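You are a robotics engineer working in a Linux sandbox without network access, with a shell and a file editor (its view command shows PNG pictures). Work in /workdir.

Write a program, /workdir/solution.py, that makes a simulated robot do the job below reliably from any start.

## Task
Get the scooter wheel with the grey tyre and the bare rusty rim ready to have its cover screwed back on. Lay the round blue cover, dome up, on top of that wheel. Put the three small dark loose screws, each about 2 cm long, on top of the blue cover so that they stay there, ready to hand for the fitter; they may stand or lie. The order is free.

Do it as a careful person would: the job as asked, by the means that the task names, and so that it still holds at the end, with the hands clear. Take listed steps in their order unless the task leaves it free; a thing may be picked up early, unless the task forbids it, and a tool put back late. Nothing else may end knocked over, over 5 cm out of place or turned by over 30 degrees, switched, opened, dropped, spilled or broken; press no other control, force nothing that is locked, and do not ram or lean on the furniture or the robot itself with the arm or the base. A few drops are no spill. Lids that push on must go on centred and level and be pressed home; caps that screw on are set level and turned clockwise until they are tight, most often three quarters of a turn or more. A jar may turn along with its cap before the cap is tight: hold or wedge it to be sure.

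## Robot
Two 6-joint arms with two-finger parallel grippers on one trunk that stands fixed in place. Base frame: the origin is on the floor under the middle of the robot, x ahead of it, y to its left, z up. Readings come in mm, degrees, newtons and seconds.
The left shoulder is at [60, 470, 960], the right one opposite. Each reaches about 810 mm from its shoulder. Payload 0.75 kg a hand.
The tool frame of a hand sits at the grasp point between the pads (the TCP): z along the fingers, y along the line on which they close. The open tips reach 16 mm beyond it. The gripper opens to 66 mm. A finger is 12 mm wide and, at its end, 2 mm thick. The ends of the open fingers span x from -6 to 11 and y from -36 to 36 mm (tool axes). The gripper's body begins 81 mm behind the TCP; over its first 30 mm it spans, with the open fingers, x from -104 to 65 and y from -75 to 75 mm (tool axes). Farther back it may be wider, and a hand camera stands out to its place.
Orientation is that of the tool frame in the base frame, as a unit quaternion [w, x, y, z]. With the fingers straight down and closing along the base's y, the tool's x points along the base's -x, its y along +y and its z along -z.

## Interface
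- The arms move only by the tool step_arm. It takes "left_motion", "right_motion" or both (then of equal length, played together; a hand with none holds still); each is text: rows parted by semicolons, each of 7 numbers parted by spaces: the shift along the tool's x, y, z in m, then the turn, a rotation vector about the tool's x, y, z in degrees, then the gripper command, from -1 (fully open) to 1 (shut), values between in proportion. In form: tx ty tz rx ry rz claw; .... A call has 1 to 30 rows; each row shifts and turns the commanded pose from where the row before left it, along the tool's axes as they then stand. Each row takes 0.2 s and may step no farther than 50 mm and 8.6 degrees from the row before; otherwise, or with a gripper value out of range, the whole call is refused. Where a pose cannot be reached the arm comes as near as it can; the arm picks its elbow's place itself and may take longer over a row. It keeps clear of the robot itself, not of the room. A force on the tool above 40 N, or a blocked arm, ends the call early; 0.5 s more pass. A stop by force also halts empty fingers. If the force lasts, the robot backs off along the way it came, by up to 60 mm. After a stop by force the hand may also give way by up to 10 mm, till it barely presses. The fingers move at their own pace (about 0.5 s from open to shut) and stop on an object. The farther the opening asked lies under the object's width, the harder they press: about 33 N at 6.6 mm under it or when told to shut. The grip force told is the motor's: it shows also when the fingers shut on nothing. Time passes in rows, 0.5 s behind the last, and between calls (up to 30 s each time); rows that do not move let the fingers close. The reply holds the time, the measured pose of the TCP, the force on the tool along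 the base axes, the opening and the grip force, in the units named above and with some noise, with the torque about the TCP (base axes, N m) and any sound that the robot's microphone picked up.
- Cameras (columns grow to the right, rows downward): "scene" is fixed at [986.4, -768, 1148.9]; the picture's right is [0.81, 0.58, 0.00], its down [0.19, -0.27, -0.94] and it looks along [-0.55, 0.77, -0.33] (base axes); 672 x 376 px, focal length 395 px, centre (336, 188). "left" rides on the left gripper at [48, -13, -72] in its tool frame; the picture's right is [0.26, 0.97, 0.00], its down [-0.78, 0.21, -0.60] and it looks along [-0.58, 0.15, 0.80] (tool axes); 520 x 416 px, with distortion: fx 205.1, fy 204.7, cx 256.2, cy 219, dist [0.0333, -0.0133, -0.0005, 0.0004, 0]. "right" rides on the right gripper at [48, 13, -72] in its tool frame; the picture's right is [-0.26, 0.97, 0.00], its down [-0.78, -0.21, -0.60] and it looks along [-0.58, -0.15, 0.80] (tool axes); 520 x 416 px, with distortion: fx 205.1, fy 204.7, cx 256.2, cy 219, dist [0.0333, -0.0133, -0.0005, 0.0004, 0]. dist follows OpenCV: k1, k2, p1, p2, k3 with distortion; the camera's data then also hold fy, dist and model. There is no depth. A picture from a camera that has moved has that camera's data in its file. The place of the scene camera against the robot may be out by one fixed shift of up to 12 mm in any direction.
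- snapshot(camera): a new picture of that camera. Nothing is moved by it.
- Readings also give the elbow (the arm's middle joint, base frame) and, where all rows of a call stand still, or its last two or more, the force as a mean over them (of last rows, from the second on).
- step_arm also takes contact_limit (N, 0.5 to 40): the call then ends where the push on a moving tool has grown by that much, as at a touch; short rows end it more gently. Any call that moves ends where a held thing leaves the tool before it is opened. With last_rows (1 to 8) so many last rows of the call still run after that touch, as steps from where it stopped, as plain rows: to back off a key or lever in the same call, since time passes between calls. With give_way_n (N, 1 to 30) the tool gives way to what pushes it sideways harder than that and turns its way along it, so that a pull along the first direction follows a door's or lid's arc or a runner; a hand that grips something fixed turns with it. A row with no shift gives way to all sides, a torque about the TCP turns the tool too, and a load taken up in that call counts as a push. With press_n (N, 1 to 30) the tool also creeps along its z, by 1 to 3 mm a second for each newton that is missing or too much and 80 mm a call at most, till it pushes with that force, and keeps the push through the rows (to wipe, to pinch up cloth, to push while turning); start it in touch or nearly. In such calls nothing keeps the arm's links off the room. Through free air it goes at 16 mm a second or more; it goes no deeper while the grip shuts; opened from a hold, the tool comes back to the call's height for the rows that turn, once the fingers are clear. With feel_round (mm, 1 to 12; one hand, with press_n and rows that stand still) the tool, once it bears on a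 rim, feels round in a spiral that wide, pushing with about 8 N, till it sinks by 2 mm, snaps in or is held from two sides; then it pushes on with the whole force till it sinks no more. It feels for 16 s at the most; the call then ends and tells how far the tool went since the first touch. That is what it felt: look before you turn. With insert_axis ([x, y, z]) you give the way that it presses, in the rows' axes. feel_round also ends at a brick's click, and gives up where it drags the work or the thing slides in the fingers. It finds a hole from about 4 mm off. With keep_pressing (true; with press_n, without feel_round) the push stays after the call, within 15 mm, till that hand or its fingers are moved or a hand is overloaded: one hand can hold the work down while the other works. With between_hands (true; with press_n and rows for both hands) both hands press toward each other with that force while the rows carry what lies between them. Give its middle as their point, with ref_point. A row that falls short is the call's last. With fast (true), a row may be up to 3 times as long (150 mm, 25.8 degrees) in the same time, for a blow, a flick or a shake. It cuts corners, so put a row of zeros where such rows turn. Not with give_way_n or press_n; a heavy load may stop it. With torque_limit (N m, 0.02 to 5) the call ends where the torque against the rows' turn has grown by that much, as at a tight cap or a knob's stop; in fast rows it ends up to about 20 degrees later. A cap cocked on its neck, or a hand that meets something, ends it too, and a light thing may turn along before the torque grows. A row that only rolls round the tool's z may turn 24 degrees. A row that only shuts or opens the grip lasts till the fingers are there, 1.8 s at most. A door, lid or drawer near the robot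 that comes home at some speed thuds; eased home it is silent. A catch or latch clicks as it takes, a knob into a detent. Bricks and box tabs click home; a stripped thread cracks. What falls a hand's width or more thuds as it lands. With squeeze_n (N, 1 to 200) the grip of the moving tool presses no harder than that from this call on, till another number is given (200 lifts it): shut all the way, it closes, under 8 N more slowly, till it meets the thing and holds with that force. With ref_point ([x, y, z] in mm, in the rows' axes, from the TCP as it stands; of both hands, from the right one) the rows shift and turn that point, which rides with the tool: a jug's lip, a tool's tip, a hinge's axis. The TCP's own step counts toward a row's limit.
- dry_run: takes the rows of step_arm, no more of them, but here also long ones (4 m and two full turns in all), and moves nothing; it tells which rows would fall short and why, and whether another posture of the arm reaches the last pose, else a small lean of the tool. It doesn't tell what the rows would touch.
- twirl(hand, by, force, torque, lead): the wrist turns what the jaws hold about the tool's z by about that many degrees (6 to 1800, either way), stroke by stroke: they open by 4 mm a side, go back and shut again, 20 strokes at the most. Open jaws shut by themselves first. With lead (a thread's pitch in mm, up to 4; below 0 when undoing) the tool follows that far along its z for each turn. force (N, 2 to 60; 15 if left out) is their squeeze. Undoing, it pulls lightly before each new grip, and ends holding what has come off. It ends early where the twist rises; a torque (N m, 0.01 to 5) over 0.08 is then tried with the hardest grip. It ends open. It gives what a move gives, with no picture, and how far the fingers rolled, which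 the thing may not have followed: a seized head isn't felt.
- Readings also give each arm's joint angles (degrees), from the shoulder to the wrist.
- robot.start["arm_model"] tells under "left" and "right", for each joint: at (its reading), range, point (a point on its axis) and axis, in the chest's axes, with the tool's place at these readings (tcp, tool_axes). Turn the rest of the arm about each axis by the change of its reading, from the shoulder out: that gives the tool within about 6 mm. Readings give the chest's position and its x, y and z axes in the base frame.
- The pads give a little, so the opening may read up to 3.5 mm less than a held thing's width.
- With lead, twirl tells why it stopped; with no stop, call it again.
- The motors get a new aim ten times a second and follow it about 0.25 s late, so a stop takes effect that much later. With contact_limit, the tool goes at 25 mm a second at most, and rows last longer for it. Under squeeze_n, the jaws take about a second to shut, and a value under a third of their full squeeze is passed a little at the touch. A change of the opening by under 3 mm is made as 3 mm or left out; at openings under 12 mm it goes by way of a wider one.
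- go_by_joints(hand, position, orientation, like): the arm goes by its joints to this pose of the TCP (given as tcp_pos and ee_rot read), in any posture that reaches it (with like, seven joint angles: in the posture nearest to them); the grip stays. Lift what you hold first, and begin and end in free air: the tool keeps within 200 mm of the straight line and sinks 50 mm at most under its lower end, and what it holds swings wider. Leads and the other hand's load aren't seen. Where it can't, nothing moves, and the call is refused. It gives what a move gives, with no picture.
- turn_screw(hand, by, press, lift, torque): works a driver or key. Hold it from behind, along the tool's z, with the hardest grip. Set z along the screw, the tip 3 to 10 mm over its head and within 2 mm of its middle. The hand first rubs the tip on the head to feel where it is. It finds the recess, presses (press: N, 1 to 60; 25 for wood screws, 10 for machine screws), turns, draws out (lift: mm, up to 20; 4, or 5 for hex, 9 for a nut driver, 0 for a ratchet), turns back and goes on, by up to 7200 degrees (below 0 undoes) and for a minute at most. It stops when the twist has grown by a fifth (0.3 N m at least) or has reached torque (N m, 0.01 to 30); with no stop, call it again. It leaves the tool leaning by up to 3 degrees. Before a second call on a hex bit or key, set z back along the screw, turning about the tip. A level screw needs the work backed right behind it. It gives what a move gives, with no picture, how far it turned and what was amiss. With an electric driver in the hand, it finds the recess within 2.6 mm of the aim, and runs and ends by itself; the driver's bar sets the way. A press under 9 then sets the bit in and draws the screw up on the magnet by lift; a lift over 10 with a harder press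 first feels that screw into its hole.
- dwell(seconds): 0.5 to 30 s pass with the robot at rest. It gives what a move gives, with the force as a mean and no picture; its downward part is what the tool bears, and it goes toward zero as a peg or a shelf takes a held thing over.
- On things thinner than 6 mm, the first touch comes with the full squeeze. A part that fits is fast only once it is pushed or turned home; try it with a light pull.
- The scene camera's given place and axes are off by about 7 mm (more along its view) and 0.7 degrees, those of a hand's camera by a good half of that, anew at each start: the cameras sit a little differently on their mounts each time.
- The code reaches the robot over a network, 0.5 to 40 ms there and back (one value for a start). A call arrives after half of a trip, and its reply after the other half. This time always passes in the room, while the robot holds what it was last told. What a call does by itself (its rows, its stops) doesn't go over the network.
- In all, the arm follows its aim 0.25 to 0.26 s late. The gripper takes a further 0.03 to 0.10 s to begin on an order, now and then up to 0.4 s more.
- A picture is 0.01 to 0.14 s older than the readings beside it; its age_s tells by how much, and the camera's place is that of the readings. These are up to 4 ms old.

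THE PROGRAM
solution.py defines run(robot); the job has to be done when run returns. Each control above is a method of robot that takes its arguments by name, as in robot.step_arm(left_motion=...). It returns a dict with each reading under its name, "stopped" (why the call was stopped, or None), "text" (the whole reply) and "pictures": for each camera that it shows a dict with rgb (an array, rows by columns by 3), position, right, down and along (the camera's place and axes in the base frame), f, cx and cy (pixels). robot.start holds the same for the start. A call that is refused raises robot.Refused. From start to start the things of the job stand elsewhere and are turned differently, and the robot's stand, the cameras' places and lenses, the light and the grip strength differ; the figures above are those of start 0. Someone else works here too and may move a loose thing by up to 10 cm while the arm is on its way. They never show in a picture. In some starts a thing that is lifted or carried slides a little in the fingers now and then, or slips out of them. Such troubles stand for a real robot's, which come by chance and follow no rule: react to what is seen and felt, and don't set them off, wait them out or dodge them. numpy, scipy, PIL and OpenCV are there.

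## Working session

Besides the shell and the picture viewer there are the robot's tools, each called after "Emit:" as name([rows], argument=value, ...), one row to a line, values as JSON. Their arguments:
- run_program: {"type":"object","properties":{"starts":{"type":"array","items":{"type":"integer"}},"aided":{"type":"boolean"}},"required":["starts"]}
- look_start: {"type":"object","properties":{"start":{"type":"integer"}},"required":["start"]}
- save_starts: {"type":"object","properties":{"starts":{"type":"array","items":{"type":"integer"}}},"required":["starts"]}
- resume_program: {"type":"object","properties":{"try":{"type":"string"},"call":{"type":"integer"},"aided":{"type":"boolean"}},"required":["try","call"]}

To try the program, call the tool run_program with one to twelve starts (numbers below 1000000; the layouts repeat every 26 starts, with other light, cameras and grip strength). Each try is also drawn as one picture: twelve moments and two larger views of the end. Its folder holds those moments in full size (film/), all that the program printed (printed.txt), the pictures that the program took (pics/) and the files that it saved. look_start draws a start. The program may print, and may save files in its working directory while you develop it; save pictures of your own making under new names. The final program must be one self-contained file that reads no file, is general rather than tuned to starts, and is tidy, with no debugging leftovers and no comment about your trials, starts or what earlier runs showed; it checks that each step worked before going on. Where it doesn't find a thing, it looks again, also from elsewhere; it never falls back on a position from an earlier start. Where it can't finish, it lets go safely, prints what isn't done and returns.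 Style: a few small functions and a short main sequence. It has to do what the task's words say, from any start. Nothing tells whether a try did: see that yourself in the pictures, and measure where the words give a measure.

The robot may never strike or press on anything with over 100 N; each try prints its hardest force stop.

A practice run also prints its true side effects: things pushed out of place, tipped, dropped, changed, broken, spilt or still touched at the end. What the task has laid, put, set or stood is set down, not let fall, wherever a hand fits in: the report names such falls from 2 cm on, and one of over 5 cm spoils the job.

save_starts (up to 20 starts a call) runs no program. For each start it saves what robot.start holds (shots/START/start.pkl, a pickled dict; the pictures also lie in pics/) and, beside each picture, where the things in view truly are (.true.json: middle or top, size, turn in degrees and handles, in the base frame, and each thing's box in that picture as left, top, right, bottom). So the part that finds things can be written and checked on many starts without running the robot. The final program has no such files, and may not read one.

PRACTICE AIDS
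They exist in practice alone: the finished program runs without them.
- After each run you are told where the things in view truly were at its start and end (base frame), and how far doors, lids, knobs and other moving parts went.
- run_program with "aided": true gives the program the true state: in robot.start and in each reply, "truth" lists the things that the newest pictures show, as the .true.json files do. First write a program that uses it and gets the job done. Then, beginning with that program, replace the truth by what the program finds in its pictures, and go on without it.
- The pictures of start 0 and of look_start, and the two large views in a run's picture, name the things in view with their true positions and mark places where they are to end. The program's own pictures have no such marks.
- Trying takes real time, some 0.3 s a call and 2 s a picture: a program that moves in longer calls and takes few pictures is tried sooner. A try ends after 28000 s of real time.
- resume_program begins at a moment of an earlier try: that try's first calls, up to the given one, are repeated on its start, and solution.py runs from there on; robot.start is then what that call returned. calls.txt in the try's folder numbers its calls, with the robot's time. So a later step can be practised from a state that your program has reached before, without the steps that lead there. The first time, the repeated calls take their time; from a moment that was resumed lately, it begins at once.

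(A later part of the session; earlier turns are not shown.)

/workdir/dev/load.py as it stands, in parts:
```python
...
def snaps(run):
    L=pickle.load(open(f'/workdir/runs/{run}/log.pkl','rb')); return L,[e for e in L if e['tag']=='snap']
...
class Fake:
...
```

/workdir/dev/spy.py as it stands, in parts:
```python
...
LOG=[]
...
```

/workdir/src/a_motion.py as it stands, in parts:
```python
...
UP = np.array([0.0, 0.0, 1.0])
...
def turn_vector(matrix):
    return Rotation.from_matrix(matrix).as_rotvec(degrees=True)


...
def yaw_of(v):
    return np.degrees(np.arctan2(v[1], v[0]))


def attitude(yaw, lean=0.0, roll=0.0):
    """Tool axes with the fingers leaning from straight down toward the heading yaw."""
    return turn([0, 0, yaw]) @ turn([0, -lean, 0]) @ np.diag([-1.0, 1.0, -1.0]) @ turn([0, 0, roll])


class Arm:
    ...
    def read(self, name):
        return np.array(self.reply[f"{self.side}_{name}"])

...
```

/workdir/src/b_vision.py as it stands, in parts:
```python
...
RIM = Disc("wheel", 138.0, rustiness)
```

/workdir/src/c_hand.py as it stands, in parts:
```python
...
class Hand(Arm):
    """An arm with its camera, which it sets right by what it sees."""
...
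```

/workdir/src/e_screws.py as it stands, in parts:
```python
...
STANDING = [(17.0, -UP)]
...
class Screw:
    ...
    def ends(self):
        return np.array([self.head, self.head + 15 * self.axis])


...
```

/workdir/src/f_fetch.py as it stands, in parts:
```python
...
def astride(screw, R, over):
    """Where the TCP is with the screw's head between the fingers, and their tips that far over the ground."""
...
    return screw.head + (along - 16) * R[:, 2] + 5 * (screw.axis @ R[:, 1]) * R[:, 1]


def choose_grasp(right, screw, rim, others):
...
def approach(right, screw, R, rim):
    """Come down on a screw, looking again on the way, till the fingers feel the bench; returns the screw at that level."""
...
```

```bash
cd /workdir; cat src/d_cover.py src/e_screws.py
```

```text
PINCH = 116.0  # distance of the grasp point from the cover's middle


def locate(view, disc, least=0.45):
    """The disc where it fits a picture best, be it at its last place or another; None if it isn't seen."""
    starts = [search_disc(view, disc)] + ([] if disc.centre is None else [disc])
    fits = [(start, fit_disc(view, start)) for start in starts]
    good = [fit for start, fit in fits if fit.support >= least and np.linalg.norm(fit.centre - start.centre) < 80]
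    return max(good, key=lambda fit: fit.support, default=None)


def scene_view(robot):
    return View(robot.snapshot(camera="scene")["pictures"]["scene"])


def find(hand, disc):
    """Look for a disc with the scene camera, and failing that with the hand's from several places."""
    found = locate(scene_view(hand.robot), disc, 0.6)
    for yaw in np.sign(hand.shoulder[1]) * np.array([-45, -25, 0]):
        if not found:
            hand.jump(hand.shoulder + 400 * heading(yaw) + 130 * UP, attitude(yaw, 15), DOWNWARD)
            found = locate(hand.look(), disc)
    check(found, f"the {disc.name} is nowhere to be seen")
    return found


def survey(hand, disc, poses):
    """Look at a level disc from these poses about it, and set the hand right by it."""
    for _ in range(3):
        views = []
        for shift, R in poses:
            hand.move(disc.centre + shift, R)
            views.append(hand.snapshot())
        if hand.lens is hand.given_lens:
            hand.find_lens(views)
        sightings = [(view, fit) for view in map(hand.cleared, views) if (fit := locate(view, disc, 0.35))]
        if len(sightings) > 1:
            offset, found = hand.calibrate(sightings)
            log(hand.side, hand.lens - hand.given_lens, offset, found.centre, found.support, [int(100 * f.support) for _, f in sightings])
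            if found.support > 0.35:
                hand.offset = offset
                return found
        disc = sightings[-1][1] if sightings else find(hand, disc)
    raise Trouble(f"the {disc.name} cannot be made out from close by")


def level(yaw, dip=0.0):
    """Tool axes with one finger over the other, pointing dip degrees below the heading yaw."""
    return attitude(yaw, 90 - dip, -90)


def wheel_poses(right, rim):
    """Poses about the rim's middle from which the right hand sees the whole wheel."""
    yaw = yaw_of(rim.centre - right.shoulder)
    return [(up * UP - back * heading(yaw), attitude(yaw, lean)) for up, back, lean in ((230, 200, 20), (140, 100, 32), (190, 140, 30))]


def survey_wheel(right):
    rim = find(right, RIM)
    poses = wheel_poses(right, rim)
    right.jump(rim.centre + poses[0][0], poses[0][1], DOWNWARD)
    return survey(right, rim, poses)


def take_cover(left):
    """Pinch the cover by its overhanging edge and lift it."""
    first = find(left, COVER)
    seen = locate(scene_view(left.robot), first)

    def check_unmoved():
        now = seen and locate(scene_view(left.robot), seen)
        check(not now or np.linalg.norm(now.centre - seen.centre) < 15, "the cover has been moved")

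    poses = [([-90, 40, 180], attitude(-22, 5)), ([-130, 90, 180], attitude(-35, 20))]
    left.opening = 66
    left.jump(first.centre + poses[0][0], poses[0][1], DOWNWARD)
    cover = survey(left, first, poses)
    ahead, R = heading(-47), level(-47, -6)
    left.move(cover.centre - 190 * ahead + 180 * UP)
    left.jump(cover.centre - 190 * ahead + 140 * UP, level(-47), SIDEWAYS)
    cover = survey(left, cover, [(140 * UP - 190 * ahead, level(-47, 10)), (90 * UP - 230 * ahead, level(-47)),
                                 (50 * UP - 175 * ahead, R)])
    left.move(cover.centre - 170 * ahead, R)
    check_unmoved()
    left.settle(cover.centre - PINCH * ahead + 3 * UP, R, 1.5, pace=10)
    check_unmoved()
    left.grip(12)
    left.grip(0, 6)
    log("gap", left.read("finger_gap"), truth="wheel cover")
    check(left.holds(), "the fingers missed the cover")
    left.move(left.pose()[0] + 45 * UP, pace=8, learn=False)
    log("lifted", left.read("finger_gap"), truth="wheel cover")


def lower_cover(left, right, rim, yaw):
    """Bring the held cover down aslant till its far edge rests on the rim; returns where it then is."""
    ahead = heading(yaw)
    left.move((rim.centre - PINCH * ahead) * [1, 1, 0] + left.pose()[0][2] * UP, level(yaw, -6), pace=12)
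    held = locate(right.look(), replace(COVER, centre=left.pose()[0] + PINCH * ahead, normal=UP))
    log("carried", left.read("finger_gap"), held and held.support, truth="wheel cover")
    slant = turn(18 * np.cross(UP, ahead))
    for above in (20, 3):
        check(held and left.holds(), "the cover is not in the hand")
        goal = replace(held, normal=slant @ UP,
                       centre=rim.centre + above * UP + (COVER.radius + 4) * ahead - COVER.radius * slant @ ahead)
        (p, R), swing = left.pose(), turn(np.degrees(np.cross(held.normal, goal.normal)))
        left.settle(goal.centre + swing @ (p - held.centre), swing @ R, pace=10)
        held = locate(right.look(), goal)
        log("held", held and held.centre - goal.centre, held and round(held.tilt(), 1), left.read("finger_gap"), truth="wheel cover")
    check(held and left.holds(), "the cover is not in the hand")
    return held


def ease_off(left, held, rim, yaw):
    """Open and dip the fingers so that the cover's near edge slides down the lower one onto the rim."""
    (p, R), ahead = left.pose(), heading(yaw)
    edge = held.centre - COVER.radius * unit(ahead - held.normal * (ahead @ held.normal))
    shift = rim.centre - (COVER.radius - 4) * ahead + 30 * UP - edge
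    dip, rest = np.degrees(np.arcsin(-R[2, 2])), p - 17 * R[:, 2]
    for share in (0.15, 0.35, 0.6, 1):
        R, left.opening = level(yaw, dip + share * (43 - dip)), min(66, 4 + 110 * share)
        left.move(rest + share * shift + 17 * R[:, 2] - left.opening / 2 * R[:, 1], R, pace=6)
    for _ in range(4):
        left.move(left.pose()[0] - 14 * ahead, R, pace=4)


def cover_wheel(left, right, rim):
    """Lay the cover on the wheel, and see that it lies level in the middle."""
    yaw = yaw_of(rim.centre - left.shoulder) + 18
    for _ in range(4):
        try:
            take_cover(left)
            ease_off(left, lower_cover(left, right, rim, yaw), rim, yaw)
        except Trouble as trouble:
            log("TROUBLE", trouble, truth="wheel cover")
            left.let_go()
        left.park()
        laid = locate(right.look(), replace(COVER, centre=rim.centre, normal=UP))
        log("laid", laid and laid.centre - rim.centre, laid and laid.tilt(), laid and laid.support, truth="wheel cover")
        if laid and np.linalg.norm(laid.centre - rim.centre) < 20 and laid.tilt() < 6:
            return laid
    raise Trouble("the cover does not lie on the wheel")


WHEEL_HEIGHT = 90.0  # of the rim over the bench
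DOME_HEIGHT = 18.0  # of the laid cover's top over the rim
# The ways in which a screw can rest: the height of its head, and the direction from head to tip.
STANDING = [(17.0, -UP)]
ANY_WAY = STANDING + [(6.0, unit(heading(yaw) - 0.2 * UP)) for yaw in range(0, 360, 15)]


@dataclass
class Screw:
    head: np.ndarray
    height: float
    axis: np.ndarray
    likeness: float

    def stands(self):
        return self.height > 10

    def ends(self):
        return np.array([self.head, self.head + 15 * self.axis])


def screw_outline(origin, heads, axis):
    """Outlines of screws as seen from origin: points, outward normals, and which of the points show."""
    sight = unit(heads - origin)[:, None]
    side = unit(np.cross(sight, axis) + 1e-9)
    along, cos = np.cross(side, sight), np.abs(sight @ axis)[..., None]
    sin = np.sqrt(1.000001 - cos ** 2)
    depth, length = np.hypot(6 * cos, 2.6 * sin), 17 * sin + 2.7 * cos
    angle, place = np.radians(np.arange(10, 360, 20))[:, None], np.repeat(np.linspace(5, 16, 5), 2)[:, None]
    edge, x, y = np.tile([1, -1], 5)[:, None] * side, np.sin(angle) * side, np.cos(angle) * along
    points = np.concatenate([6 * x + depth * y, place * axis + 2.7 * edge, 17 * axis + 2.7 * cos * along], 1)
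    shown = np.concatenate([(np.cos(angle) < 0.85) | (length < depth), place * sin > depth, length > depth + 1], 1)
    return heads[:, None] + points, np.concatenate([unit(depth * x + 6 * y), edge, along], 1), shown[..., 0]


@lru_cache(maxsize=32)
def screw_cues(view):
    """The direction of the edges in a view, as a doubled angle so that their sign plays no part, and its redness."""
    light = np.log(view.rgb + 8)
    y, x = np.gradient(cv2.GaussianBlur(light.mean(-1), (0, 0), 0.6))
    edges = np.dstack([x * x - y * y, 2 * x * y]) / (x * x + y * y + 0.001)[..., None]
    return cv2.GaussianBlur(edges, (0, 0), 0.8), cv2.GaussianBlur(light[..., 0] - light[..., 1], (0, 0), 1)


def screw_likeness(view, heads, axis):
    """For each place of a screw's head, how well its outline shows, redder within; NaN where the view doesn't tell."""
    (edges, redness), places, likeness = screw_cues(view), heads.reshape(-1, 3), np.full(heads.shape[:-1], np.nan)
    visible = np.isfinite(sample(redness, view.project(heads.reshape(len(heads), -1, 3)))).ravel()
    in_view = np.flatnonzero(visible & (np.linalg.norm(places - view.origin, axis=1) < 270))
    for first in range(0, len(in_view), 5000):
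        some = in_view[first:first + 5000]
        points, normals, shown = screw_outline(view.origin, places[some], axis)
        on = view.project(points)
        out = view.project(points + normals) - on
        x, y = np.moveaxis(unit(out + 1e-9), -1, 0)
        shape = (sample(edges, on) * np.dstack([x * x - y * y, 2 * x * y])).sum(-1)
        each = 0.6 * shape + 0.4 * np.tanh((sample(redness, on - 1.2 * out) - sample(redness, on + 2.5 * out)) / 0.03)
        seen = shown & np.isfinite(each)
        mean = np.where(seen, each, 0).sum(1) / np.maximum(seen.sum(1), 1)
        likeness.flat[some] = np.where(seen.sum(1) > 0.7 * shown.sum(1), mean, np.nan)
    return likeness


def find_screws(views, floor, half, postures):
    """Likely screws on a level square round the point floor, the likeliest first."""
    grid, maps = level_grid(floor, half, 1.5), []
    for height, axis in postures:
        each = np.array([screw_likeness(view, grid + height * UP, axis) for view in views], np.float32)
        total = sum(cv2.dilate(np.nan_to_num(one), np.ones((3, 3))) * np.isfinite(one) for one in each)
        maps.append(total / np.maximum(np.isfinite(each).sum(0) + 0.3, 2))
    best, screws = cv2.blur(np.max(maps, 0), (2, 2)), []
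    while best.max() > 0.38 and len(screws) < 8:
        at = np.unravel_index(best.argmax(), best.shape)
        height, axis = postures[np.argmax([one[at] for one in maps])]
        screws.append(Screw(grid[at] + height * UP, height, axis, best[at]))
        best[np.linalg.norm(grid - grid[at], axis=-1) < 20] = 0
    return screws


def pinpoint(view, screw, reach):
    """The screw where it best fits a close view, at its height and up to reach mm from where it was thought to be."""
    for half, pitch, swing in ((reach, 0.8, 12), (0.9, 0.3, 5)):
        heads, fits = level_grid(screw.head, half, pitch), []
        for axis in [turn(k * swing * UP) @ screw.axis for k in ((0,) if screw.stands() else (0, -1, 1))]:
            likeness = np.nan_to_num(screw_likeness(view, heads, axis))
            fits.append(Screw(heads.reshape(-1, 3)[likeness.argmax()], screw.height, axis, likeness.max()))
        screw = max(fits, key=lambda fit: fit.likeness)
    return screw


def without_tyre(view, rim):
    """The view with the wheel blanked out, whose tread is full of small dark shapes."""
    rings = [replace(rim, radius=r, centre=rim.centre + z * UP).outline() for r, z in ((214, -45), (205, -15), (180, 4))]
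    points = np.vstack(rings)
    return view.blanked([view.project(points[(points - view.origin) @ view.axes[:, 2] > 20])])


def sweep(right, rim, y):
    """Views from above of a strip of the bench beside the wheel."""
    views, right.opening = [], 66
    for x in np.linspace(-190, 130, 8):
        p = rim.centre + [x, y, 60]
        lean = next((lean for lean in range(0, 40, 5) if right.reaches(p + [15, 0, 0], attitude(10, lean))), None)
        if lean is not None:
            if not views:
                right.move(p + 40 * UP, attitude(10, lean))
            right.move(p, attitude(10, lean))
            views.append(without_tyre(right.look(), rim))
    return views


def loose_screws(right, rim, misses):
    """Screws on the bench, the likeliest and least tried first; the search is widened while none is beyond doubt."""
    def worth(screw):
        return screw.likeness - 0.06 * sum(np.linalg.norm(screw.head - miss) < 25 for miss in misses)

    views = []
    for y in (-300, -410):
        note("sweep", right, rim)
        views += sweep(right, rim, y)
        note("swept", right, rim)
        for postures in (STANDING, ANY_WAY):
            screws = find_screws(views, rim.centre + [-10, -310, -WHEEL_HEIGHT], 200, postures)
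            screws = sorted((screw for screw in screws if worth(screw) > 0.38), key=worth, reverse=True)
            log("loose", [(int(100 * s.likeness), "S" if s.stands() else "L", true_distance(s.head)) for s in screws[:4]])
            if screws and worth(screws[0]) > 0.52:
                return screws
    return screws


def inspect_cover(right, cover):
    """Look at the dome from two sides: for each, what is neither blue nor bright; and the points of slots and screws."""
    yaw, dull, taken = yaw_of(cover.centre - right.shoulder), [], []
    grid = level_grid(cover.centre + DOME_HEIGHT * UP, 90, 0.7)
    radius = np.linalg.norm(grid - grid.mean((0, 1)), axis=-1)
    for swing in (-20, 20):
        right.opening = 66
        right.move(cover.centre + 120 * UP - 70 * heading(yaw + swing), attitude(yaw + swing, 35))
        view = right.look()
        red, _, blue = np.moveaxis(np.nan_to_num(sample(view.rgb, view.project(grid)), nan=255), -1, 0)
        dark = cv2.morphologyEx(np.log(blue + 8), cv2.MORPH_BLACKHAT, np.ones((25, 25))) > 0.6
        taken.append(grid[dark & (radius < 52)])
        dull.append(np.uint8((blue - red < 0.3 * (blue + red + 20)) & (blue < 170) & (radius < 88)))
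    return dull, np.vstack(taken)


def count_screws(dull, bare):
    """How many dull patches there are on the cover that it didn't have when it was bare."""
    counts = []
    for now, before in zip(dull, bare):
        new = cv2.morphologyEx(now & ~cv2.dilate(before, np.ones((9, 9))), cv2.MORPH_OPEN, np.ones((4, 4)))
        labels = cv2.connectedComponents(cv2.dilate(new, np.ones((5, 5))))[1]
        counts.append(np.sum(np.bincount(labels[new > 0]) > 60))
        log("on cover", np.bincount(labels[new > 0])[1:])
    return max(counts)
```

```bash
cd /workdir; cat src/f_fetch.py dev/spy.py dev/load.py dev/view.py dev/trace.py dev/close.py
```

```text
def clearance(p, R, rim, others):
    """Room between the half-open gripper and the tyre, the robot's own beam and other screws."""
    fingers = [finger_edges(28, length)[:, [0, 4]].reshape(-1, 3) for length in (0, 8, 16, 30, 50, 75)]
    body = [[x, y, z] for x in (-104, -20, 65) for y in (-75, -38, 0, 38, 75) for z in (-81, -111)]
    points = p + np.vstack([*fingers, body]) @ R.T
    off = points - (rim.centre - 41 * UP)
    tyre = np.hypot(np.linalg.norm(off[:, :2], axis=1) - 170, np.maximum(off[:, 2], 0)) - 49
    screws = [np.linalg.norm(points - end, axis=1).min() - 8 for other in others for end in other.ends()]
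    return min(tyre.min(), points[:, 0].min() - 215, *screws)


def astride(screw, R, over):
    """Where the TCP is with the screw's head between the fingers, and their tips that far over the ground."""
    along = (screw.height - over + 4.9 * R[2, 0]) / -R[2, 2]
    return screw.head + (along - 16) * R[:, 2] + 5 * (screw.axis @ R[:, 1]) * R[:, 1]


def choose_grasp(right, screw, rim, others):
    """Tool axes, as upright as may be, with room round a screw and the fingers across a lying one."""
    natural, options = yaw_of(screw.head - right.shoulder), []
    for lean in range(0, 45, 4):
        for swing in range(-120, 121, 10):
            R = attitude(natural + swing, lean)
            room = min(clearance(astride(screw, R, 0), R, rim, others), 12)
            options.append((room - abs(swing) / 20 - abs(lean - 6) / 4 - 30 * abs(R[:, 1] @ screw.axis), R))
    shifts = (-15 * UP, 25 * heading(natural), -20 * heading(natural), 150 * UP + 20 * heading(natural))
    for _, R in sorted(options, key=lambda option: -option[0]):
        if all(right.reaches(screw.head + shift, R) for shift in shifts):
            return R
    raise Trouble("a screw is out of reach")


def approach(right, screw, R, rim):
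    """Come down on a screw, looking again on the way, till the fingers feel the bench; returns the screw at that level."""
    right.opening = 30
    right.move(screw.head * [1, 1, 0] + (rim.centre[2] + 80) * UP, R)
    for over, reach in ((95, 16), (45, 12)):
        right.move(astride(screw, R, over), R)
        was = screw
        screw = pinpoint(right.look(), screw, reach)
        log("  hover", over, screw.likeness, (screw.head - was.head)[:2], truth=screw.head)
        check(screw.likeness > 0.53, "the screw is not where it was seen")
    right.move(astride(screw, R, 24), R, pace=6)
    right.touch_down(astride(screw, R, 11), R)
    p, axes = right.pose()
    higher = (p + finger_edges(right.opening, 0) @ axes.T)[..., 2].min() + screw.height - screw.head[2]
    log("  bench", higher, truth=screw.head)
    check(higher < 9, "something is in the way of the fingers")
    ray = screw.head - p - axes @ right.lens
    return replace(screw, head=screw.head + ray * higher / ray[2])


def pick_screw(right, screw, R):
    """Bring the fingers round a screw's head by sight and take it; returns its two ends in the tool frame."""
    for reach in (14, 6, 5, 5, 5, 5):
        screw = pinpoint(right.look(), screw, reach)
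        grasp = astride(screw, R, 8 if screw.stands() else 0.5)
        log("  align", screw.likeness, (grasp - right.pose()[0]) @ R, truth=screw.head)
        check(screw.likeness > 0.42, "the screw is not between the fingers")
        if np.all(np.abs((grasp - right.pose()[0]) @ R) < [2.2, 3.5, 2.5]):
            break
        right.settle(grasp + 7 * UP, R, 1.5, pace=6)
        right.sink(grasp, R)
    ends = (screw.ends() - right.pose()[0]) @ R * [1, 0, 1]
    right.grip(0, 6)
    log("  grip", right.read("finger_gap"), truth=screw.head)
    right.move(right.pose()[0] + 25 * UP, R, pace=6)
    check(right.holds(), "the fingers missed the screw")
    return ends


def choose_spot(cover, taken):
    """The spot nearest to the flat middle of the dome that is clear of slots and other screws."""
    middle = cover.centre + DOME_HEIGHT * UP
    spots = level_grid(middle, 36, 2).reshape(-1, 3)
    room = np.linalg.norm(spots[:, None] - taken, axis=-1).min(1, initial=19)
    return spots[np.argmax(2.5 * room - np.linalg.norm(spots - middle, axis=1))]


def set_screw(right, ends, spot):
    """Carry the held screw to its spot, lower it aslant until the cover bears it, and let go."""
    right.rise(spot[2] + 55)
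    R = attitude(yaw_of(spot - right.shoulder), 48)
    ends = ends @ R.T
    goal = spot - ends.mean(0) * [1, 1, 0] - min(ends[0, 2] - 6, ends[1, 2] - 3) * UP
    for above in (45, 22):
        right.move(goal + above * UP, R)
        check(right.holds(), "the screw has slipped out")
    right.touch_down(goal + 9 * UP, R)
    log("  down", right.pose()[0] - goal, right.read("finger_gap"), spot, truth=spot)
    right.grip(max(right.read("finger_gap") + 4, 13.5), 3)
    right.grip(right.opening + 6.5, 3)
    right.move(right.pose()[0] + 25 * UP, R, pace=5)
    log("  left", truth=spot)


def bring_screws(right, rim, cover):
    """Bring screws from the bench until three are seen on the cover."""
    bare, taken = inspect_cover(right, cover)
    misses, brought, count = [], 0, 0
    while min(brought, count) < 3 and brought + len(misses) < 12 and (loose := loose_screws(right, rim, misses)):
        try:
            R = choose_grasp(right, loose[0], rim, [other for other in loose[1:] if other.likeness > 0.5])
            log(" grasp", round(yaw_of(-R[:, 0])), round(np.degrees(np.arccos(-R[2, 2]))))
            set_screw(right, pick_screw(right, approach(right, loose[0], R, rim), R), choose_spot(cover, taken))
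            brought += 1
        except Trouble as trouble:
            log("TROUBLE", trouble)
            misses.append(loose[0].head)
            right.let_go()
        right.rise(rim.centre[2] + 80)
        dull, taken = inspect_cover(right, cover)
        count = count_screws(dull, bare)
    check(count >= 3, f"only {count} of the three screws are seen on the cover")


def run(robot):
    left, right = Hand(robot, "left"), Hand(robot, "right")
    try:
        rim = survey_wheel(right)
        cover = cover_wheel(left, right, rim)
        bring_screws(right, rim, replace(cover, centre=cover.centre * [1, 1, 0] + rim.centre[2] * UP, normal=UP))
    except (Trouble, robot.Refused) as trouble:
        print("Not done:", trouble)
    for hand in (left, right):
        with suppress(Trouble, robot.Refused):
            if hand.holds():
                hand.let_go()
            hand.park()


# ---- practice-only recorder
import pickle
LOG=[]
class Spy:
    def __init__(s,robot): s._r=robot; s.start=robot.start; s.Refused=robot.Refused; s.last=robot.start; LOG.append(dict(tag='start',r=robot.start))
    def __getattr__(s,name):
        def call(**kw):
            r=getattr(s._r,name)(**kw)
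            if name=='snapshot': LOG.append(dict(tag='snap',hand=kw['camera'],r=s.last,pic=r['pictures'][kw['camera']],truth=r.get('truth')))
            elif name!='dry_run':
                s.last=r; LOG.append(dict(tag=name,kw=kw,r=r))
                odd=[l[:90] for l in r['text'].split('\n') if 'so far' not in l and l!=r['stopped'] and any(w in l for w in ('reach','sound','stop','slip','left the','heard'))]
                if odd or r['stopped']: print('   !!',len(LOG)-1,r['time'],r['stopped'],odd)
            return r
        return call
def things(r,name): return [np.array(x['centre']) for x in r['truth'] if x['name']==name]
def tell(r,*names): print('   truth',[(x['name'],x['centre'],x['tilt'],x['yaw']) for x in r.get('truth') or [] if x['name'] in names])
_run=globals().get('run')
def run(robot):
    np.set_printoptions(precision=1,suppress=True,linewidth=200)
    try: (globals().get('experiment') or _run)(Spy(robot))
    finally: pickle.dump(LOG,open('log.pkl','wb'))
def log(*a,truth=None):
    last=next(e for e in LOG[::-1] if e['tag'] not in ('snap','note'))['r']; T=last.get('truth') or []
    if isinstance(truth,str): T=[t for t in T if t['name']==truth]
    elif truth is not None: T=sorted([t for t in T if t['name']=='cover screw'],key=lambda t:np.linalg.norm(t['centre']-truth))[:1]
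    else: T=[]
    print(*[round(float(x),2) if isinstance(x,(float,np.floating)) else x for x in a],*[f"| {[int(c) for c in t['centre']]} tilt {t['tilt']}" for t in T])
def note(what,hand,*a): LOG.append(dict(tag='note',what=what,offset=hand.offset.copy(),lens=hand.lens.copy(),a=[x.centre if isinstance(x,Disc) else x for x in a]))
def true_distance(p):
    T=[]
    for e in LOG[::-1][:40]:
        T+=[t['centre'] for t in e.get('truth') or [] if t['name']=='cover screw']
    return int(min([np.linalg.norm((np.array(c)-p)[:2]) for c in T],default=-1))
import glob,pickle,json,sys,time
exec(''.join(open(f).read() for f in sorted(glob.glob('/workdir/src/[a-y]*.py'))))
np.set_printoptions(precision=1,suppress=True,linewidth=200,sign=' ')
def snaps(run):
    L=pickle.load(open(f'/workdir/runs/{run}/log.pkl','rb')); return L,[e for e in L if e['tag']=='snap']
def grid_of(ims,cols):
    h=max(i.shape[0] for i in ims); w=max(i.shape[1] for i in ims)
    ims=[cv2.copyMakeBorder(i,0,h-i.shape[0],0,w-i.shape[1],0) for i in ims]
    while len(ims)%cols: ims.append(np.zeros_like(ims[0]))
    return np.vstack([np.hstack(ims[i:i+cols]) for i in range(0,len(ims),cols)])
def save(ims,cols,name='z'): cv2.imwrite(f'/workdir/dev/{name}.png',np.clip(np.nan_to_num(grid_of(ims,cols)),0,255).astype(np.uint8)[:,:,::-1])
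def dots(im,uv,col=(255,0,0),sc=1):
    for u,v in np.atleast_2d(uv): cv2.circle(im,(int(round((u+.5)*sc-.5)),int(round((v+.5)*sc-.5))),1,col,-1)
class Fake:
    def __init__(s,L): s.start=L[0]['r']
    def snapshot(s,camera): return dict(pictures={camera:s.pic})
def shot(H,e):
    H.robot.pic=e['pic']; H.reply=e['r']; return H.snapshot()
def things(r,name): return [np.array(x['centre']) for x in r['truth'] if x['name']==name]
def log(*a,**k): pass
def sweeps(run):
    """(hand, rim, views, true screws in the hand's frame) for each recorded sweep"""
    L,S=snaps(run); H=Hand(Fake(L),'right'); out=[]
    for i,e in enumerate(L):
        if e['tag']=='note' and e['what']=='sweep':
            H.lens,H.offset=e['lens'],e['offset']; j=next((j for j in range(i+1,len(L)) if L[j]['tag']=='note'),len(L))
            V=[H.cleared(shot(H,x)) for x in L[i:j] if x['tag']=='snap']; rim=e['a'][0]
            W=things(L[0]['r'],'scooter wheel')[0]; T={}
            for x in L[i:j+2]:
                for t in x.get('truth') or []:
                    if t['name']=='cover screw': T[tuple(t['centre'])]=t['tilt']
            out.append((H,rim,V,[(np.array(c)+rim-W-[0,0,41],t) for c,t in T.items()]))
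    return out
def sweeps(run):
    L,S=snaps(run); out=[]; W=things(L[0]['r'],'scooter wheel')[0]
    for i,e in enumerate(L):
        if e['tag']=='note' and e['what']=='sweep':
            H=Hand(Fake(L),'right'); H.lens,H.offset=e['lens'],e['offset']; j=next((j for j in range(i+1,len(L)) if L[j]['tag']=='note'),len(L))
            rim=replace(RIM,centre=e['a'][0],normal=UP); V=[H.cleared(shot(H,x)) for x in L[i:j] if x['tag']=='snap']; T={}
            for x in L[i:j+2]:
                for t in x.get('truth') or []:
                    if t['name']=='cover screw' and t['centre'][2]<800: T[tuple(t['centre'])]=t['tilt']
            out.append((H,rim,V,[(np.array(c)+rim.centre-W-[0,0,41],t) for c,t in T.items()]))
    return out
import sys,pickle,cv2,numpy as np
def proj(pic,P):
    A=np.array([pic['right'],pic['down'],pic['along']]); v=(np.atleast_2d(P)-pic['position'])@A.T
    K=np.array([[pic['f'],0,pic['cx']],[0,pic.get('fy',pic['f']),pic['cy']],[0,0,1]])
    return cv2.projectPoints(v,np.zeros(3),np.zeros(3),K,np.array(pic.get('dist',np.zeros(5)),float))[0][:,0],v[:,2]
def circle(c,r,z,n=90):
    a=np.linspace(0,2*np.pi,n); return np.c_[c[0]+r*np.cos(a),c[1]+r*np.sin(a),np.full(n,z)]
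def grid(ims,cols):
    h=max(i.shape[0] for i in ims); w=max(i.shape[1] for i in ims)
    ims=[cv2.copyMakeBorder(i,0,h-i.shape[0],0,w-i.shape[1],0) for i in ims]
    while len(ims)%cols: ims.append(np.zeros_like(ims[0]))
    return np.vstack([np.hstack(ims[i:i+cols]) for i in range(0,len(ims),cols)])
if __name__=='__main__':
    L=pickle.load(open(f'runs/{sys.argv[1]}/log.pkl','rb')); S=[e for e in L if e['tag']=='snap']
    idx=eval(sys.argv[2]); cols=int(sys.argv[3]); sc=float(sys.argv[4]) if len(sys.argv)>4 else 1
    ims=[]
    for i in idx:
        e=S[i]; im=cv2.resize(e['pic']['rgb'],None,fx=sc,fy=sc,interpolation=cv2.INTER_CUBIC if sc>1 else cv2.INTER_AREA)
        for t in (e.get('truth') or []) if len(sys.argv)<6 else []:
            c=np.array(t['centre'])
            P={'cover screw':[c+[0,0,8]],'wheel cover':circle(c,133.5,c[2]-10),'scooter wheel':circle(c,128,805)}.get(t['name'])
            if P is None: continue
            uv,z=proj(e['pic'],np.array(P))
            for (u,v),zz in zip(uv,z):
                if zz>10 and abs(u)<2000 and abs(v)<2000: cv2.circle(im,(int(u*sc),int(v*sc)),1,(255,0,0),-1)
        cv2.putText(im,str(i),(5,20),0,.7,(255,255,0),2); ims.append(im)
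    cv2.imwrite('dev/z.png',grid(ims,cols)[:,:,::-1])
exec(open('/workdir/dev/load.py').read())
def trace(run,a=None,b=None,side='right',name='cover screw'):
    L,S=snaps(run); was=None
    if a is None:
        a=next(i for i,e in enumerate(L) if any(t['name']==name and t['tilt']>20 for t in (e.get('r') or {}).get('truth') or [])); b=a+1; a-=8
    for i in range(a,b):
        e=L[i]
        if e['tag'] in('snap','note'): continue
        r=e['r']; T=[(*[int(x) for x in t['centre']],t['tilt']) for t in r.get('truth') or [] if t['name']==name]
        print(i,r['time'],e['tag'][:4],e.get('kw',{}).get(side+'_motion','').count(';')+1,np.array(r[side+'_tcp_pos']),np.array(r[side+'_joint angles'])[[0,1,3,4,5,6]].round(),r[side+'_finger_gap'],r['stopped'] or '',T if T!=was else ''); was=T
if __name__=='__main__':
    for run in sys.argv[1:]: print(run); trace(run)
exec(open('/workdir/dev/load.py').read())
run=sys.argv[1]; L,S=snaps(run); sel=eval(sys.argv[2]); ims=[]
low=[(i,e) for i,e in enumerate(S) if e['hand']=='right' and e['r']['right_tcp_pos'][2]<845 and e['r']['right_finger_gap']<40]
print(len(low))
for k in sel:
    i,e=low[k]; im=e['pic']['rgb'][70:270,150:370].astype(np.float32); im=(255*(im/255)**.6); im=np.clip(cv2.resize(im,None,fx=1.4,fy=1.4,interpolation=cv2.INTER_CUBIC),0,255).astype(np.uint8)
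    cv2.putText(im,f"{k} z{int(e['r']['right_tcp_pos'][2])}",(4,16),0,.55,(255,255,0),1); ims.append(im)
save(ims,6)
```

```bash
cd /workdir; ls runs | tail -20; ls runs/014*2* | head -30; cat runs/014*_2/printed.txt 2>/dev/null | tail -70
```

```text
011_start1
011_start10
011_start2
011_start3
011_start4
011_start6
011_start8
011_start9
012_start1
012_start4
012_start6
013_start1
013_start6
013_start9
014_start2
014_start3
014_start5
014_start7
014_start8
014_start9
calls.txt
film
film.png
log.pkl
pics
printed.txt
solution.py
```

```bash
cd /workdir; cat runs/014_start2/printed.txt | tail -70; cat runs/014_start2/calls.txt | sed -n '1,5p'; wc -l runs/014_start2/calls.txt
```

```text
loose [(74, 'S', 8), (61, 'S', 8), (60, 'S', 12)]
 grasp 19 8
  hover 95 0.86 [-2.9  1.1] | [345, -319, 730] tilt 0
  hover 45 0.85 [-1.1 -0.5] | [345, -319, 730] tilt 0
  bench -2.1 | [345, -319, 730] tilt 0
  align 0.58 [-5.1 -0.6 -7.3] | [345, -319, 730] tilt 0
  align 0.64 [ 4.7 -0.8 -0.3] | [345, -319, 730] tilt 0
  align 0.66 [ 3.2  0.2 -0.3] | [345, -319, 730] tilt 0
  align 0.63 [-2.3  0.5  1.3] | [345, -319, 730] tilt 0
  align 0.63 [ 2.  -1.5  0.1] | [345, -319, 730] tilt 0
  grip 10.4 | [345, -317, 730] tilt 1
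  down [ 0.4  0.1 -3.3] 10.4 [443.2 -46.8 829.1] | [448, -57, 836] tilt 40
  left | [442, -59, 830] tilt 82
on cover [177]
on cover [224]
loose [(62, 'S', 12), (58, 'S', 9)]
 grasp 9 4
  hover 95 0.79 [-0.8 -2.4] | [466, -419, 730] tilt 0
  hover 45 0.23 [-8.9 12.3] | [407, -445, 725] tilt 79
TROUBLE the screw is not where it was seen
on cover [176]
on cover [223]
loose [(58, 'S', 9)]
 grasp 45 8
  hover 95 0.72 [-1.8  0.3] | [420, -310, 730] tilt 0
  hover 45 0.69 [-1.1 -0.3] | [420, -310, 730] tilt 0
  bench 11.76 | [420, -310, 730] tilt 0
TROUBLE something is in the way of the fingers
on cover [169]
on cover [231]
loose [(57, 'S', 9)]
loose [(59, 'L', 18), (57, 'S', 9)]
 grasp 26 4
  hover 95 0.78 [-0.5 -2.7] | [407, -445, 725] tilt 79
  hover 45 0.77 [-0.5 -0.9] | [407, -445, 725] tilt 79
  bench -2.21 | [407, -445, 725] tilt 79
  align 0.84 [ 2.3 -1.8 -0.6] | [407, -445, 725] tilt 79
  align 0.75 [1.3 1.3 0.1] | [407, -445, 725] tilt 79
  grip 10.4 | [407, -446, 725] tilt 78
  down [ 0.2  1.8 -3.4] 10.4 [477.2 -24.8 829.1] | [482, -35, 835] tilt 34
  left | [483, -28, 829] tilt 84
on cover [181 122]
on cover [235 143]
loose [(56, 'S', 8)]
loose [(56, 'S', 8), (38, 'L', 161)]
loose [(53, 'S', 8)]
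loose [(53, 'S', 8), (38, 'L', 161)]
 grasp 45 8
  hover 95 0.74 [-2.1  1.6] | [420, -310, 730] tilt 0
  hover 45 0.67 [-0.5 -0.8] | [420, -310, 730] tilt 0
  bench 11.43 | [420, -310, 730] tilt 0
TROUBLE something is in the way of the fingers
on cover [176 136]
on cover [229 146]
loose [(62, 'S', 8)]
loose [(62, 'S', 8), (40, 'L', 164)]
loose [(60, 'S', 8)]
loose [(60, 'S', 8), (40, 'L', 164)]
 grasp 45 8
  hover 95 0.74 [-3.5  1.6] | [420, -310, 730] tilt 0
  hover 45 0.7 [-0.8 -0.8] | [420, -310, 730] tilt 0
  bench 11.04 | [420, -310, 730] tilt 0
TROUBLE something is in the way of the fingers
on cover [191 140]
on cover [228 137]
loose [(57, 'S', 9)]
loose [(57, 'S', 9)]
loose []
loose []
Not done: only 2 of the three screws are seen on the cover
1 0.0 s snapshot
2 1.4 s go_by_joints
3 2.3 s step_arm
4 2.3 s snapshot
5 4.9 s step_arm
388 runs/014_start2/calls.txt
```

View /workdir/runs/014_start2/film.png

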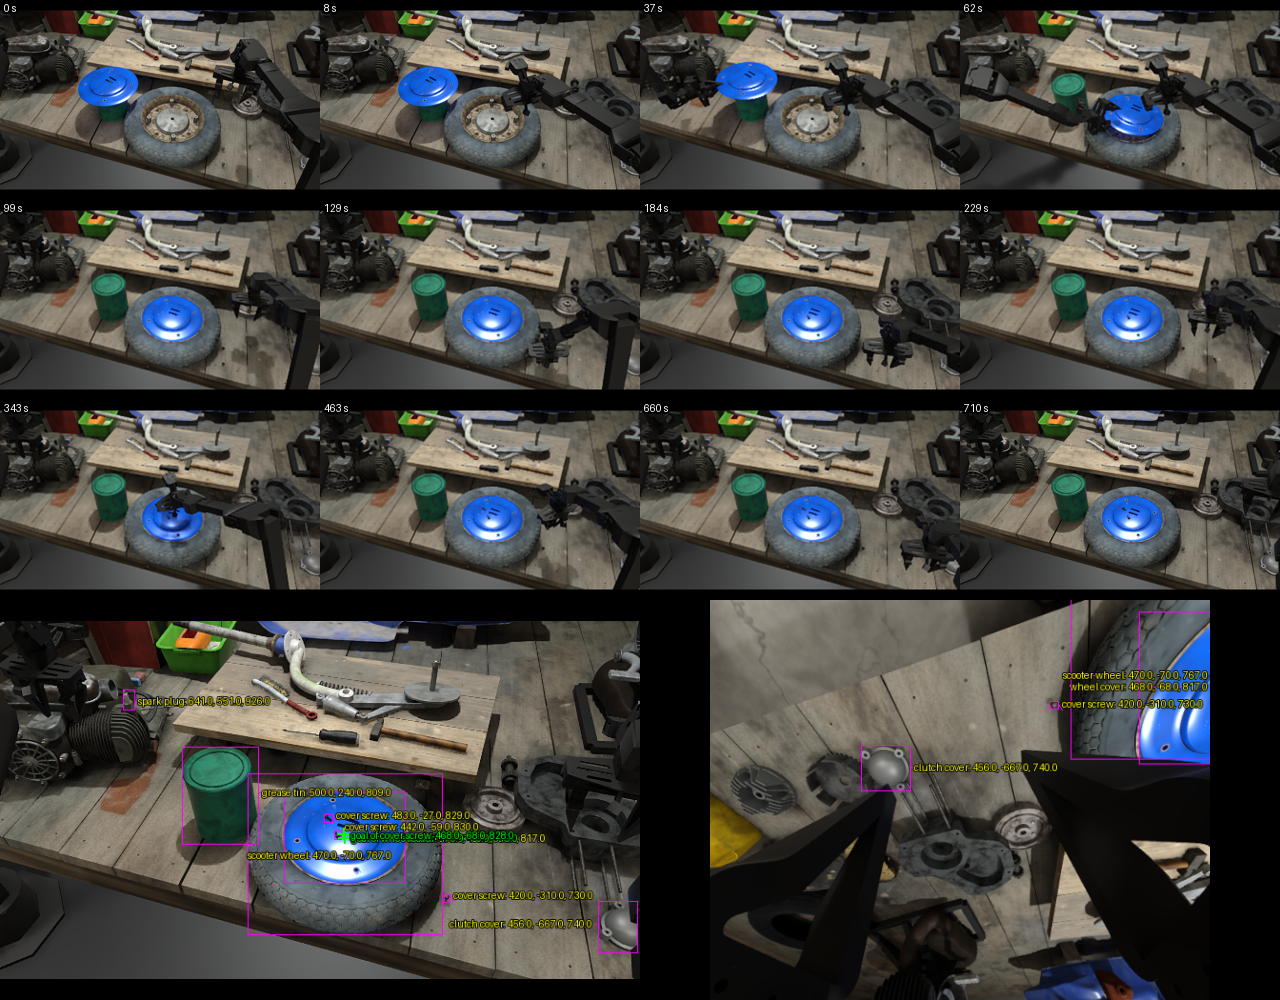

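```bash
cd /workdir; cat > dev/t25.py <<'E'
exec(open('/workdir/dev/load.py').read())
L,S=snaps('014_start2')
on=False
for i,e in enumerate(L):
    if e['tag'] in('snap','note','start'): continue
    r=e['r']; p=np.array(r['right_tcp_pos'])
    if p[2]<790 and np.linalg.norm(p[:2]-[420,-310])<40:
        print(i,r['time'],e['kw'].get('right_motion','').count(';')+1,p,np.array(r['right_joint angles'])[[0,1,3,4,5,6]],np.array(r['right_contact_force']),np.array(r['right_moment']).round(2).tolist(),r['right_finger_gap'])
E
python dev/t25.py
```

```text
187 243.9 6 [ 416.  -310.3  783.9] [ 23.5  23.4 116.5   2.3  33.5 -28. ] [ 3.9  0.6  6.2] [-0.21, 0.38, 0.05] 29.6
189 245.9 7 [ 418.2 -307.9  763.9] [ 23.5  26.6 116.3   3.2  30.  -28.7] [-11.2  -6.5   6.9] [-0.21, 0.35, 0.08] 29.6
190 248.0 8 [ 418.8 -307.2  750.5] [ 23.6  28.9 115.9   3.2  28.3 -29.2] [-10.5  -6.7   8. ] [0.01, 0.36, 0.04] 29.6
191 249.4 4 [ 419.6 -307.3  750.3] [ 23.6  29.  115.8   3.   28.2 -29.6] [-14.2  -9.3  14.8] [0.56, 0.33, 0.2] 29.6
192 250.3 2 [ 419.8 -307.2  750.3] [ 23.6  29.  115.8   3.   28.2 -29.8] [-15.2  -8.2   8.9] [0.64, -0.52, 0.2] 29.6
193 251.6 4 [ 420.2 -307.5  750.3] [ 23.7  29.  115.7   2.5  28.3 -29.3] [-14.4  -8.    9.3] [0.38, -0.25, 0.14] 29.8
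300 466.4 6 [ 418.  -311.1  784.3] [ 23.3  23.5 116.1   2.3  33.8 -28. ] [-12.5  -5.4   5.5] [-0.18, 0.41, 0.05] 29.6
302 468.4 7 [ 418.6 -309.3  764.2] [ 23.5  26.7 116.2   2.3  30.4 -28.3] [ 3.4  1.4  5.7] [-0.2, 0.37, 0.04] 29.6
303 470.5 8 [ 419.6 -307.6  750.3] [ 23.5  29.  115.8   3.2  28.4 -29. ] [-10.4  -6.    7.8] [0.01, 0.24, 0.05] 29.6
304 471.8 4 [ 420.4 -307.1  750. ] [ 23.5  29.1 115.7   3.4  28.2 -30. ] [-11.2  -8.3  14.5] [0.39, 0.31, 0.42] 29.4
305 472.8 2 [ 420.5 -307.   749.9] [ 23.5  29.1 115.7   3.6  28.1 -30.5] [-9.1 -6.6  7.9] [0.29, -0.06, 0.31] 29.4
306 474.1 4 [ 420.6 -307.   749.9] [ 23.4  29.1 115.7   3.7  28.1 -30.6] [-8.8 -7.2  9.9] [0.43, -0.12, 0.36] 29.6
354 589.8 6 [ 415.6 -310.7  783.4] [ 23.5  23.3 116.8   2.3  33.1 -28. ] [ 3.7  1.4  7.3] [-0.18, 0.4, 0.06] 29.6
356 591.8 7 [ 421.1 -305.7  764.8] [ 23.8  26.9 115.5   2.7  30.5 -27.9] [-12.4  -4.9   5.2] [-0.17, 0.26, 0.04] 29.6
357 594.1 9 [ 418.9 -307.5  750.3] [ 23.7  28.8 116.1   2.9  28.1 -28.6] [ 4.9  2.3  5.8] [-0.22, 0.34, 0.05] 29.6
358 595.4 4 [ 419.2 -307.3  749.7] [ 23.7  28.9 116.1   2.9  27.8 -28.9] [ 1.7 -0.1 13.4] [0.34, 0.45, 0.21] 29.6
359 596.3 2 [ 419.1 -307.4  749.6] [ 23.7  28.9 116.1   2.9  27.7 -28.9] [ 0.5  0.3  6.1] [0.33, -0.2, 0.1] 29.6
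360 597.7 4 [ 418.7 -307.6  749.3] [ 23.6  29.  116.2   2.9  27.7 -28.8] [ 2.4  1.5  4.8] [0.05, -0.04, 0.06] 29.6
```

```bash
cd /workdir; python - <<'E'
import re
s=open('src/f_fetch.py').read()
old=s[s.index('def clearance'):s.index('def astride')]
new='''# Points on the half-open fingers, the gripper's body and the camera, in the tool frame.
GRIPPER = np.array([[x * (5 + 0.19 * back), y * (17 + 0.47 * back), 16 - back]
                    for back in range(0, 98, 6) for x in (-1, 1) for y in (-1, 1)]
                   + [[x, y, z] for x in (-104, -60, -20, 65) for y in range(-75, 76, 25) for z in (-81, -111)]
                   + [[65, y, -58] for y in (-10, 13, 36)])


def clearance(p, R, rim, others):
    """Room between the gripper and the tyre, the robot's own beam and other screws."""
    points = p + GRIPPER @ R.T
    tyre = np.maximum(np.linalg.norm((points - rim.centre)[:, :2], axis=1) - 217, points[:, 2] - rim.centre[2] - 6)
    screws = [np.linalg.norm(points - end, axis=1).min() - 8 for other in others for end in other.ends()]
    return min(tyre.min(), points[:, 0].min() - 215, *screws)


'''
s=s.replace(old,new)
s=s.replace('''def choose_grasp(right, screw, rim, others):
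    """Tool axes, as upright as may be, with room round a screw and the fingers across a lying one."""''','''def choose_grasp(right, screw, rim, others, failed):
    """Tool axes, upright if may be and unlike those that failed, with room round a screw and the fingers across it."""''')
s=s.replace('''            options.append((room - abs(swing) / 20 - abs(lean - 6) / 4 - 30 * abs(R[:, 1] @ screw.axis), R))
''','''            alike = sum(np.linalg.norm(turn_vector(R.T @ axes)) < 18 for axes in failed)
            options.append((room - abs(swing) / 20 - abs(lean - 6) / 4 - 30 * abs(R[:, 1] @ screw.axis) - 5 * alike, R))
''')
s=s.replace('''        try:
            R = choose_grasp(right, loose[0], rim, [other for other in loose[1:] if other.likeness > 0.5])
''','''        screw, others, R = loose[0], [other for other in loose[1:] if other.likeness > 0.5], np.eye(3)
        try:
            R = choose_grasp(right, screw, rim, others, [axes for head, axes in misses if np.linalg.norm(head - screw.head) < 25])
''')
s=s.replace("approach(right, loose[0], R, rim)","approach(right, screw, R, rim)").replace("misses.append(loose[0].head)","misses.append((screw.head, R))")
open('src/f_fetch.py','w').write(s)
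s=open('src/e_screws.py').read()
s=s.replace("sum(np.linalg.norm(screw.head - miss) < 25 for miss in misses)","sum(np.linalg.norm(screw.head - head) < 25 for head, _ in misses)")
open('src/e_screws.py','w').write(s)
s=open('dev/spy.py').read()
s=s.replace('''    print(*[round(float(x),2) if isinstance(x,(float,np.floating)) else x for x in a],*[f"| {[int(c) for c in t['centre']]} tilt {t['tilt']}" for t in T])''','''    w=[*[round(float(x),2) if isinstance(x,(float,np.floating)) else x for x in a],*[f"| {[int(c) for c in t['centre']]} tilt {t['tilt']}" for t in T]]
    with open('log.txt','a') as f: print(f'[{len(LOG)}]',*w,file=f)
    if a[0]=='TROUBLE': print(*w)''')
open('dev/spy.py','w').write(s)
E
cat > dev/t26.py <<'E'
exec(open('/workdir/dev/load.py').read())
L,S=snaps('014_start2'); H=Hand(Fake(L),'right')
for W in ([470,-70],[570,30]):
  rim=replace(RIM,centre=np.array([*W,810.]),normal=UP)
  for off in ([-50,-240],[0,-240],[-140,-240],[60,-240],[140,-240],[0,-228],[-140,-390],[140,-390]):
    out=[]
    for h,ax in (STANDING[0],ANY_WAY[1],ANY_WAY[7]):
        s=Screw(np.array([W[0]+off[0],W[1]+off[1],720.+h]),h,ax,1)
        R=choose_grasp(H,s,rim,[],[]); R2=choose_grasp(H,s,rim,[],[R])
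        out.append((round(yaw_of(-R[:, 0])), round(np.degrees(np.arccos(-R[2, 2]))),round(clearance(astride(s,R,0),R,rim,[])),'>',round(yaw_of(-R2[:, 0])), round(np.degrees(np.arccos(-R2[2, 2])))))
    print(W,off,out)
s=Screw(np.array([420,-310,737.]),17,-UP,1); R=attitude(45,8); rim=replace(RIM,centre=np.array([470,-70,810.]),normal=UP)
print([round(clearance(astride(s,R,o),R,rim,[]),1) for o in (0,5,11,20)])
E
python dev/t26.py
```

```text
[470, -70] [-50, -240] [(64, 12, 12, '>', 84, 12), (64, 12, 12, '>', 84, 12), (94, 12, 12, '>', 84, 28)]
[470, -70] [0, -240] [(81, 12, 12, '>', 101, 12), (51, 28, 9, '>', 71, 16), (91, 12, 12, '>', 91, 12)]
[470, -70] [-140, -240] [(81, 12, 12, '>', 101, 12), (1, 4, 2, '>', 1, 4), (91, 12, 12, '>', 91, 12)]
[470, -70] [60, -240] [(89, 12, 12, '>', 109, 12), (139, 24, 13, '>', 119, 12), (89, 12, 12, '>', 89, 12)]
[470, -70] [140, -240] [(76, 12, 12, '>', 66, 28), (-4, 8, -8, '>', 36, 8), (86, 20, 17, '>', 86, 20)]
[470, -70] [0, -228] [(93, 8, 3, '>', 93, 8), (93, 12, 5, '>', 73, 16), (93, 8, 4, '>', 93, 28)]
[470, -70] [-140, -390] [(2, 0, 47, '>', -18, 0), (2, 0, 47, '>', 2, 0), (92, 4, 37, '>', -88, 8)]
[470, -70] [140, -390] [(1, 4, 106, '>', -19, 4), (1, 4, 106, '>', 1, 24), (-89, 4, 107, '>', 91, 4)]
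[570, 30] [-50, -240] [(69, 12, 12, '>', 89, 12), (49, 20, 14, '>', 69, 12), (89, 12, 12, '>', 89, 12)]
[570, 30] [0, -240] [(87, 12, 12, '>', 87, 12), (47, 32, 9, '>', 67, 20), (87, 12, 12, '>', 87, 12)]
[570, 30] [-140, -240] [(35, 12, 12, '>', 55, 8), (5, 20, 14, '>', -5, 36), (85, 12, 12, '>', 95, 28)]
[570, 30] [60, -240] [(65, 32, 9, '>', 65, 32), (55, 36, 14, '>', 55, 36), (65, 36, 14, '>', 65, 36)]Traceback (most recent call last):
  File "/workdir/dev/t26.py", line 9, in <module>
    R=choose_grasp(H,s,rim,[],[]); R2=choose_grasp(H,s,rim,[],[R])
  File "<string>", line 763, in choose_grasp
Trouble: a screw is out of reach
```

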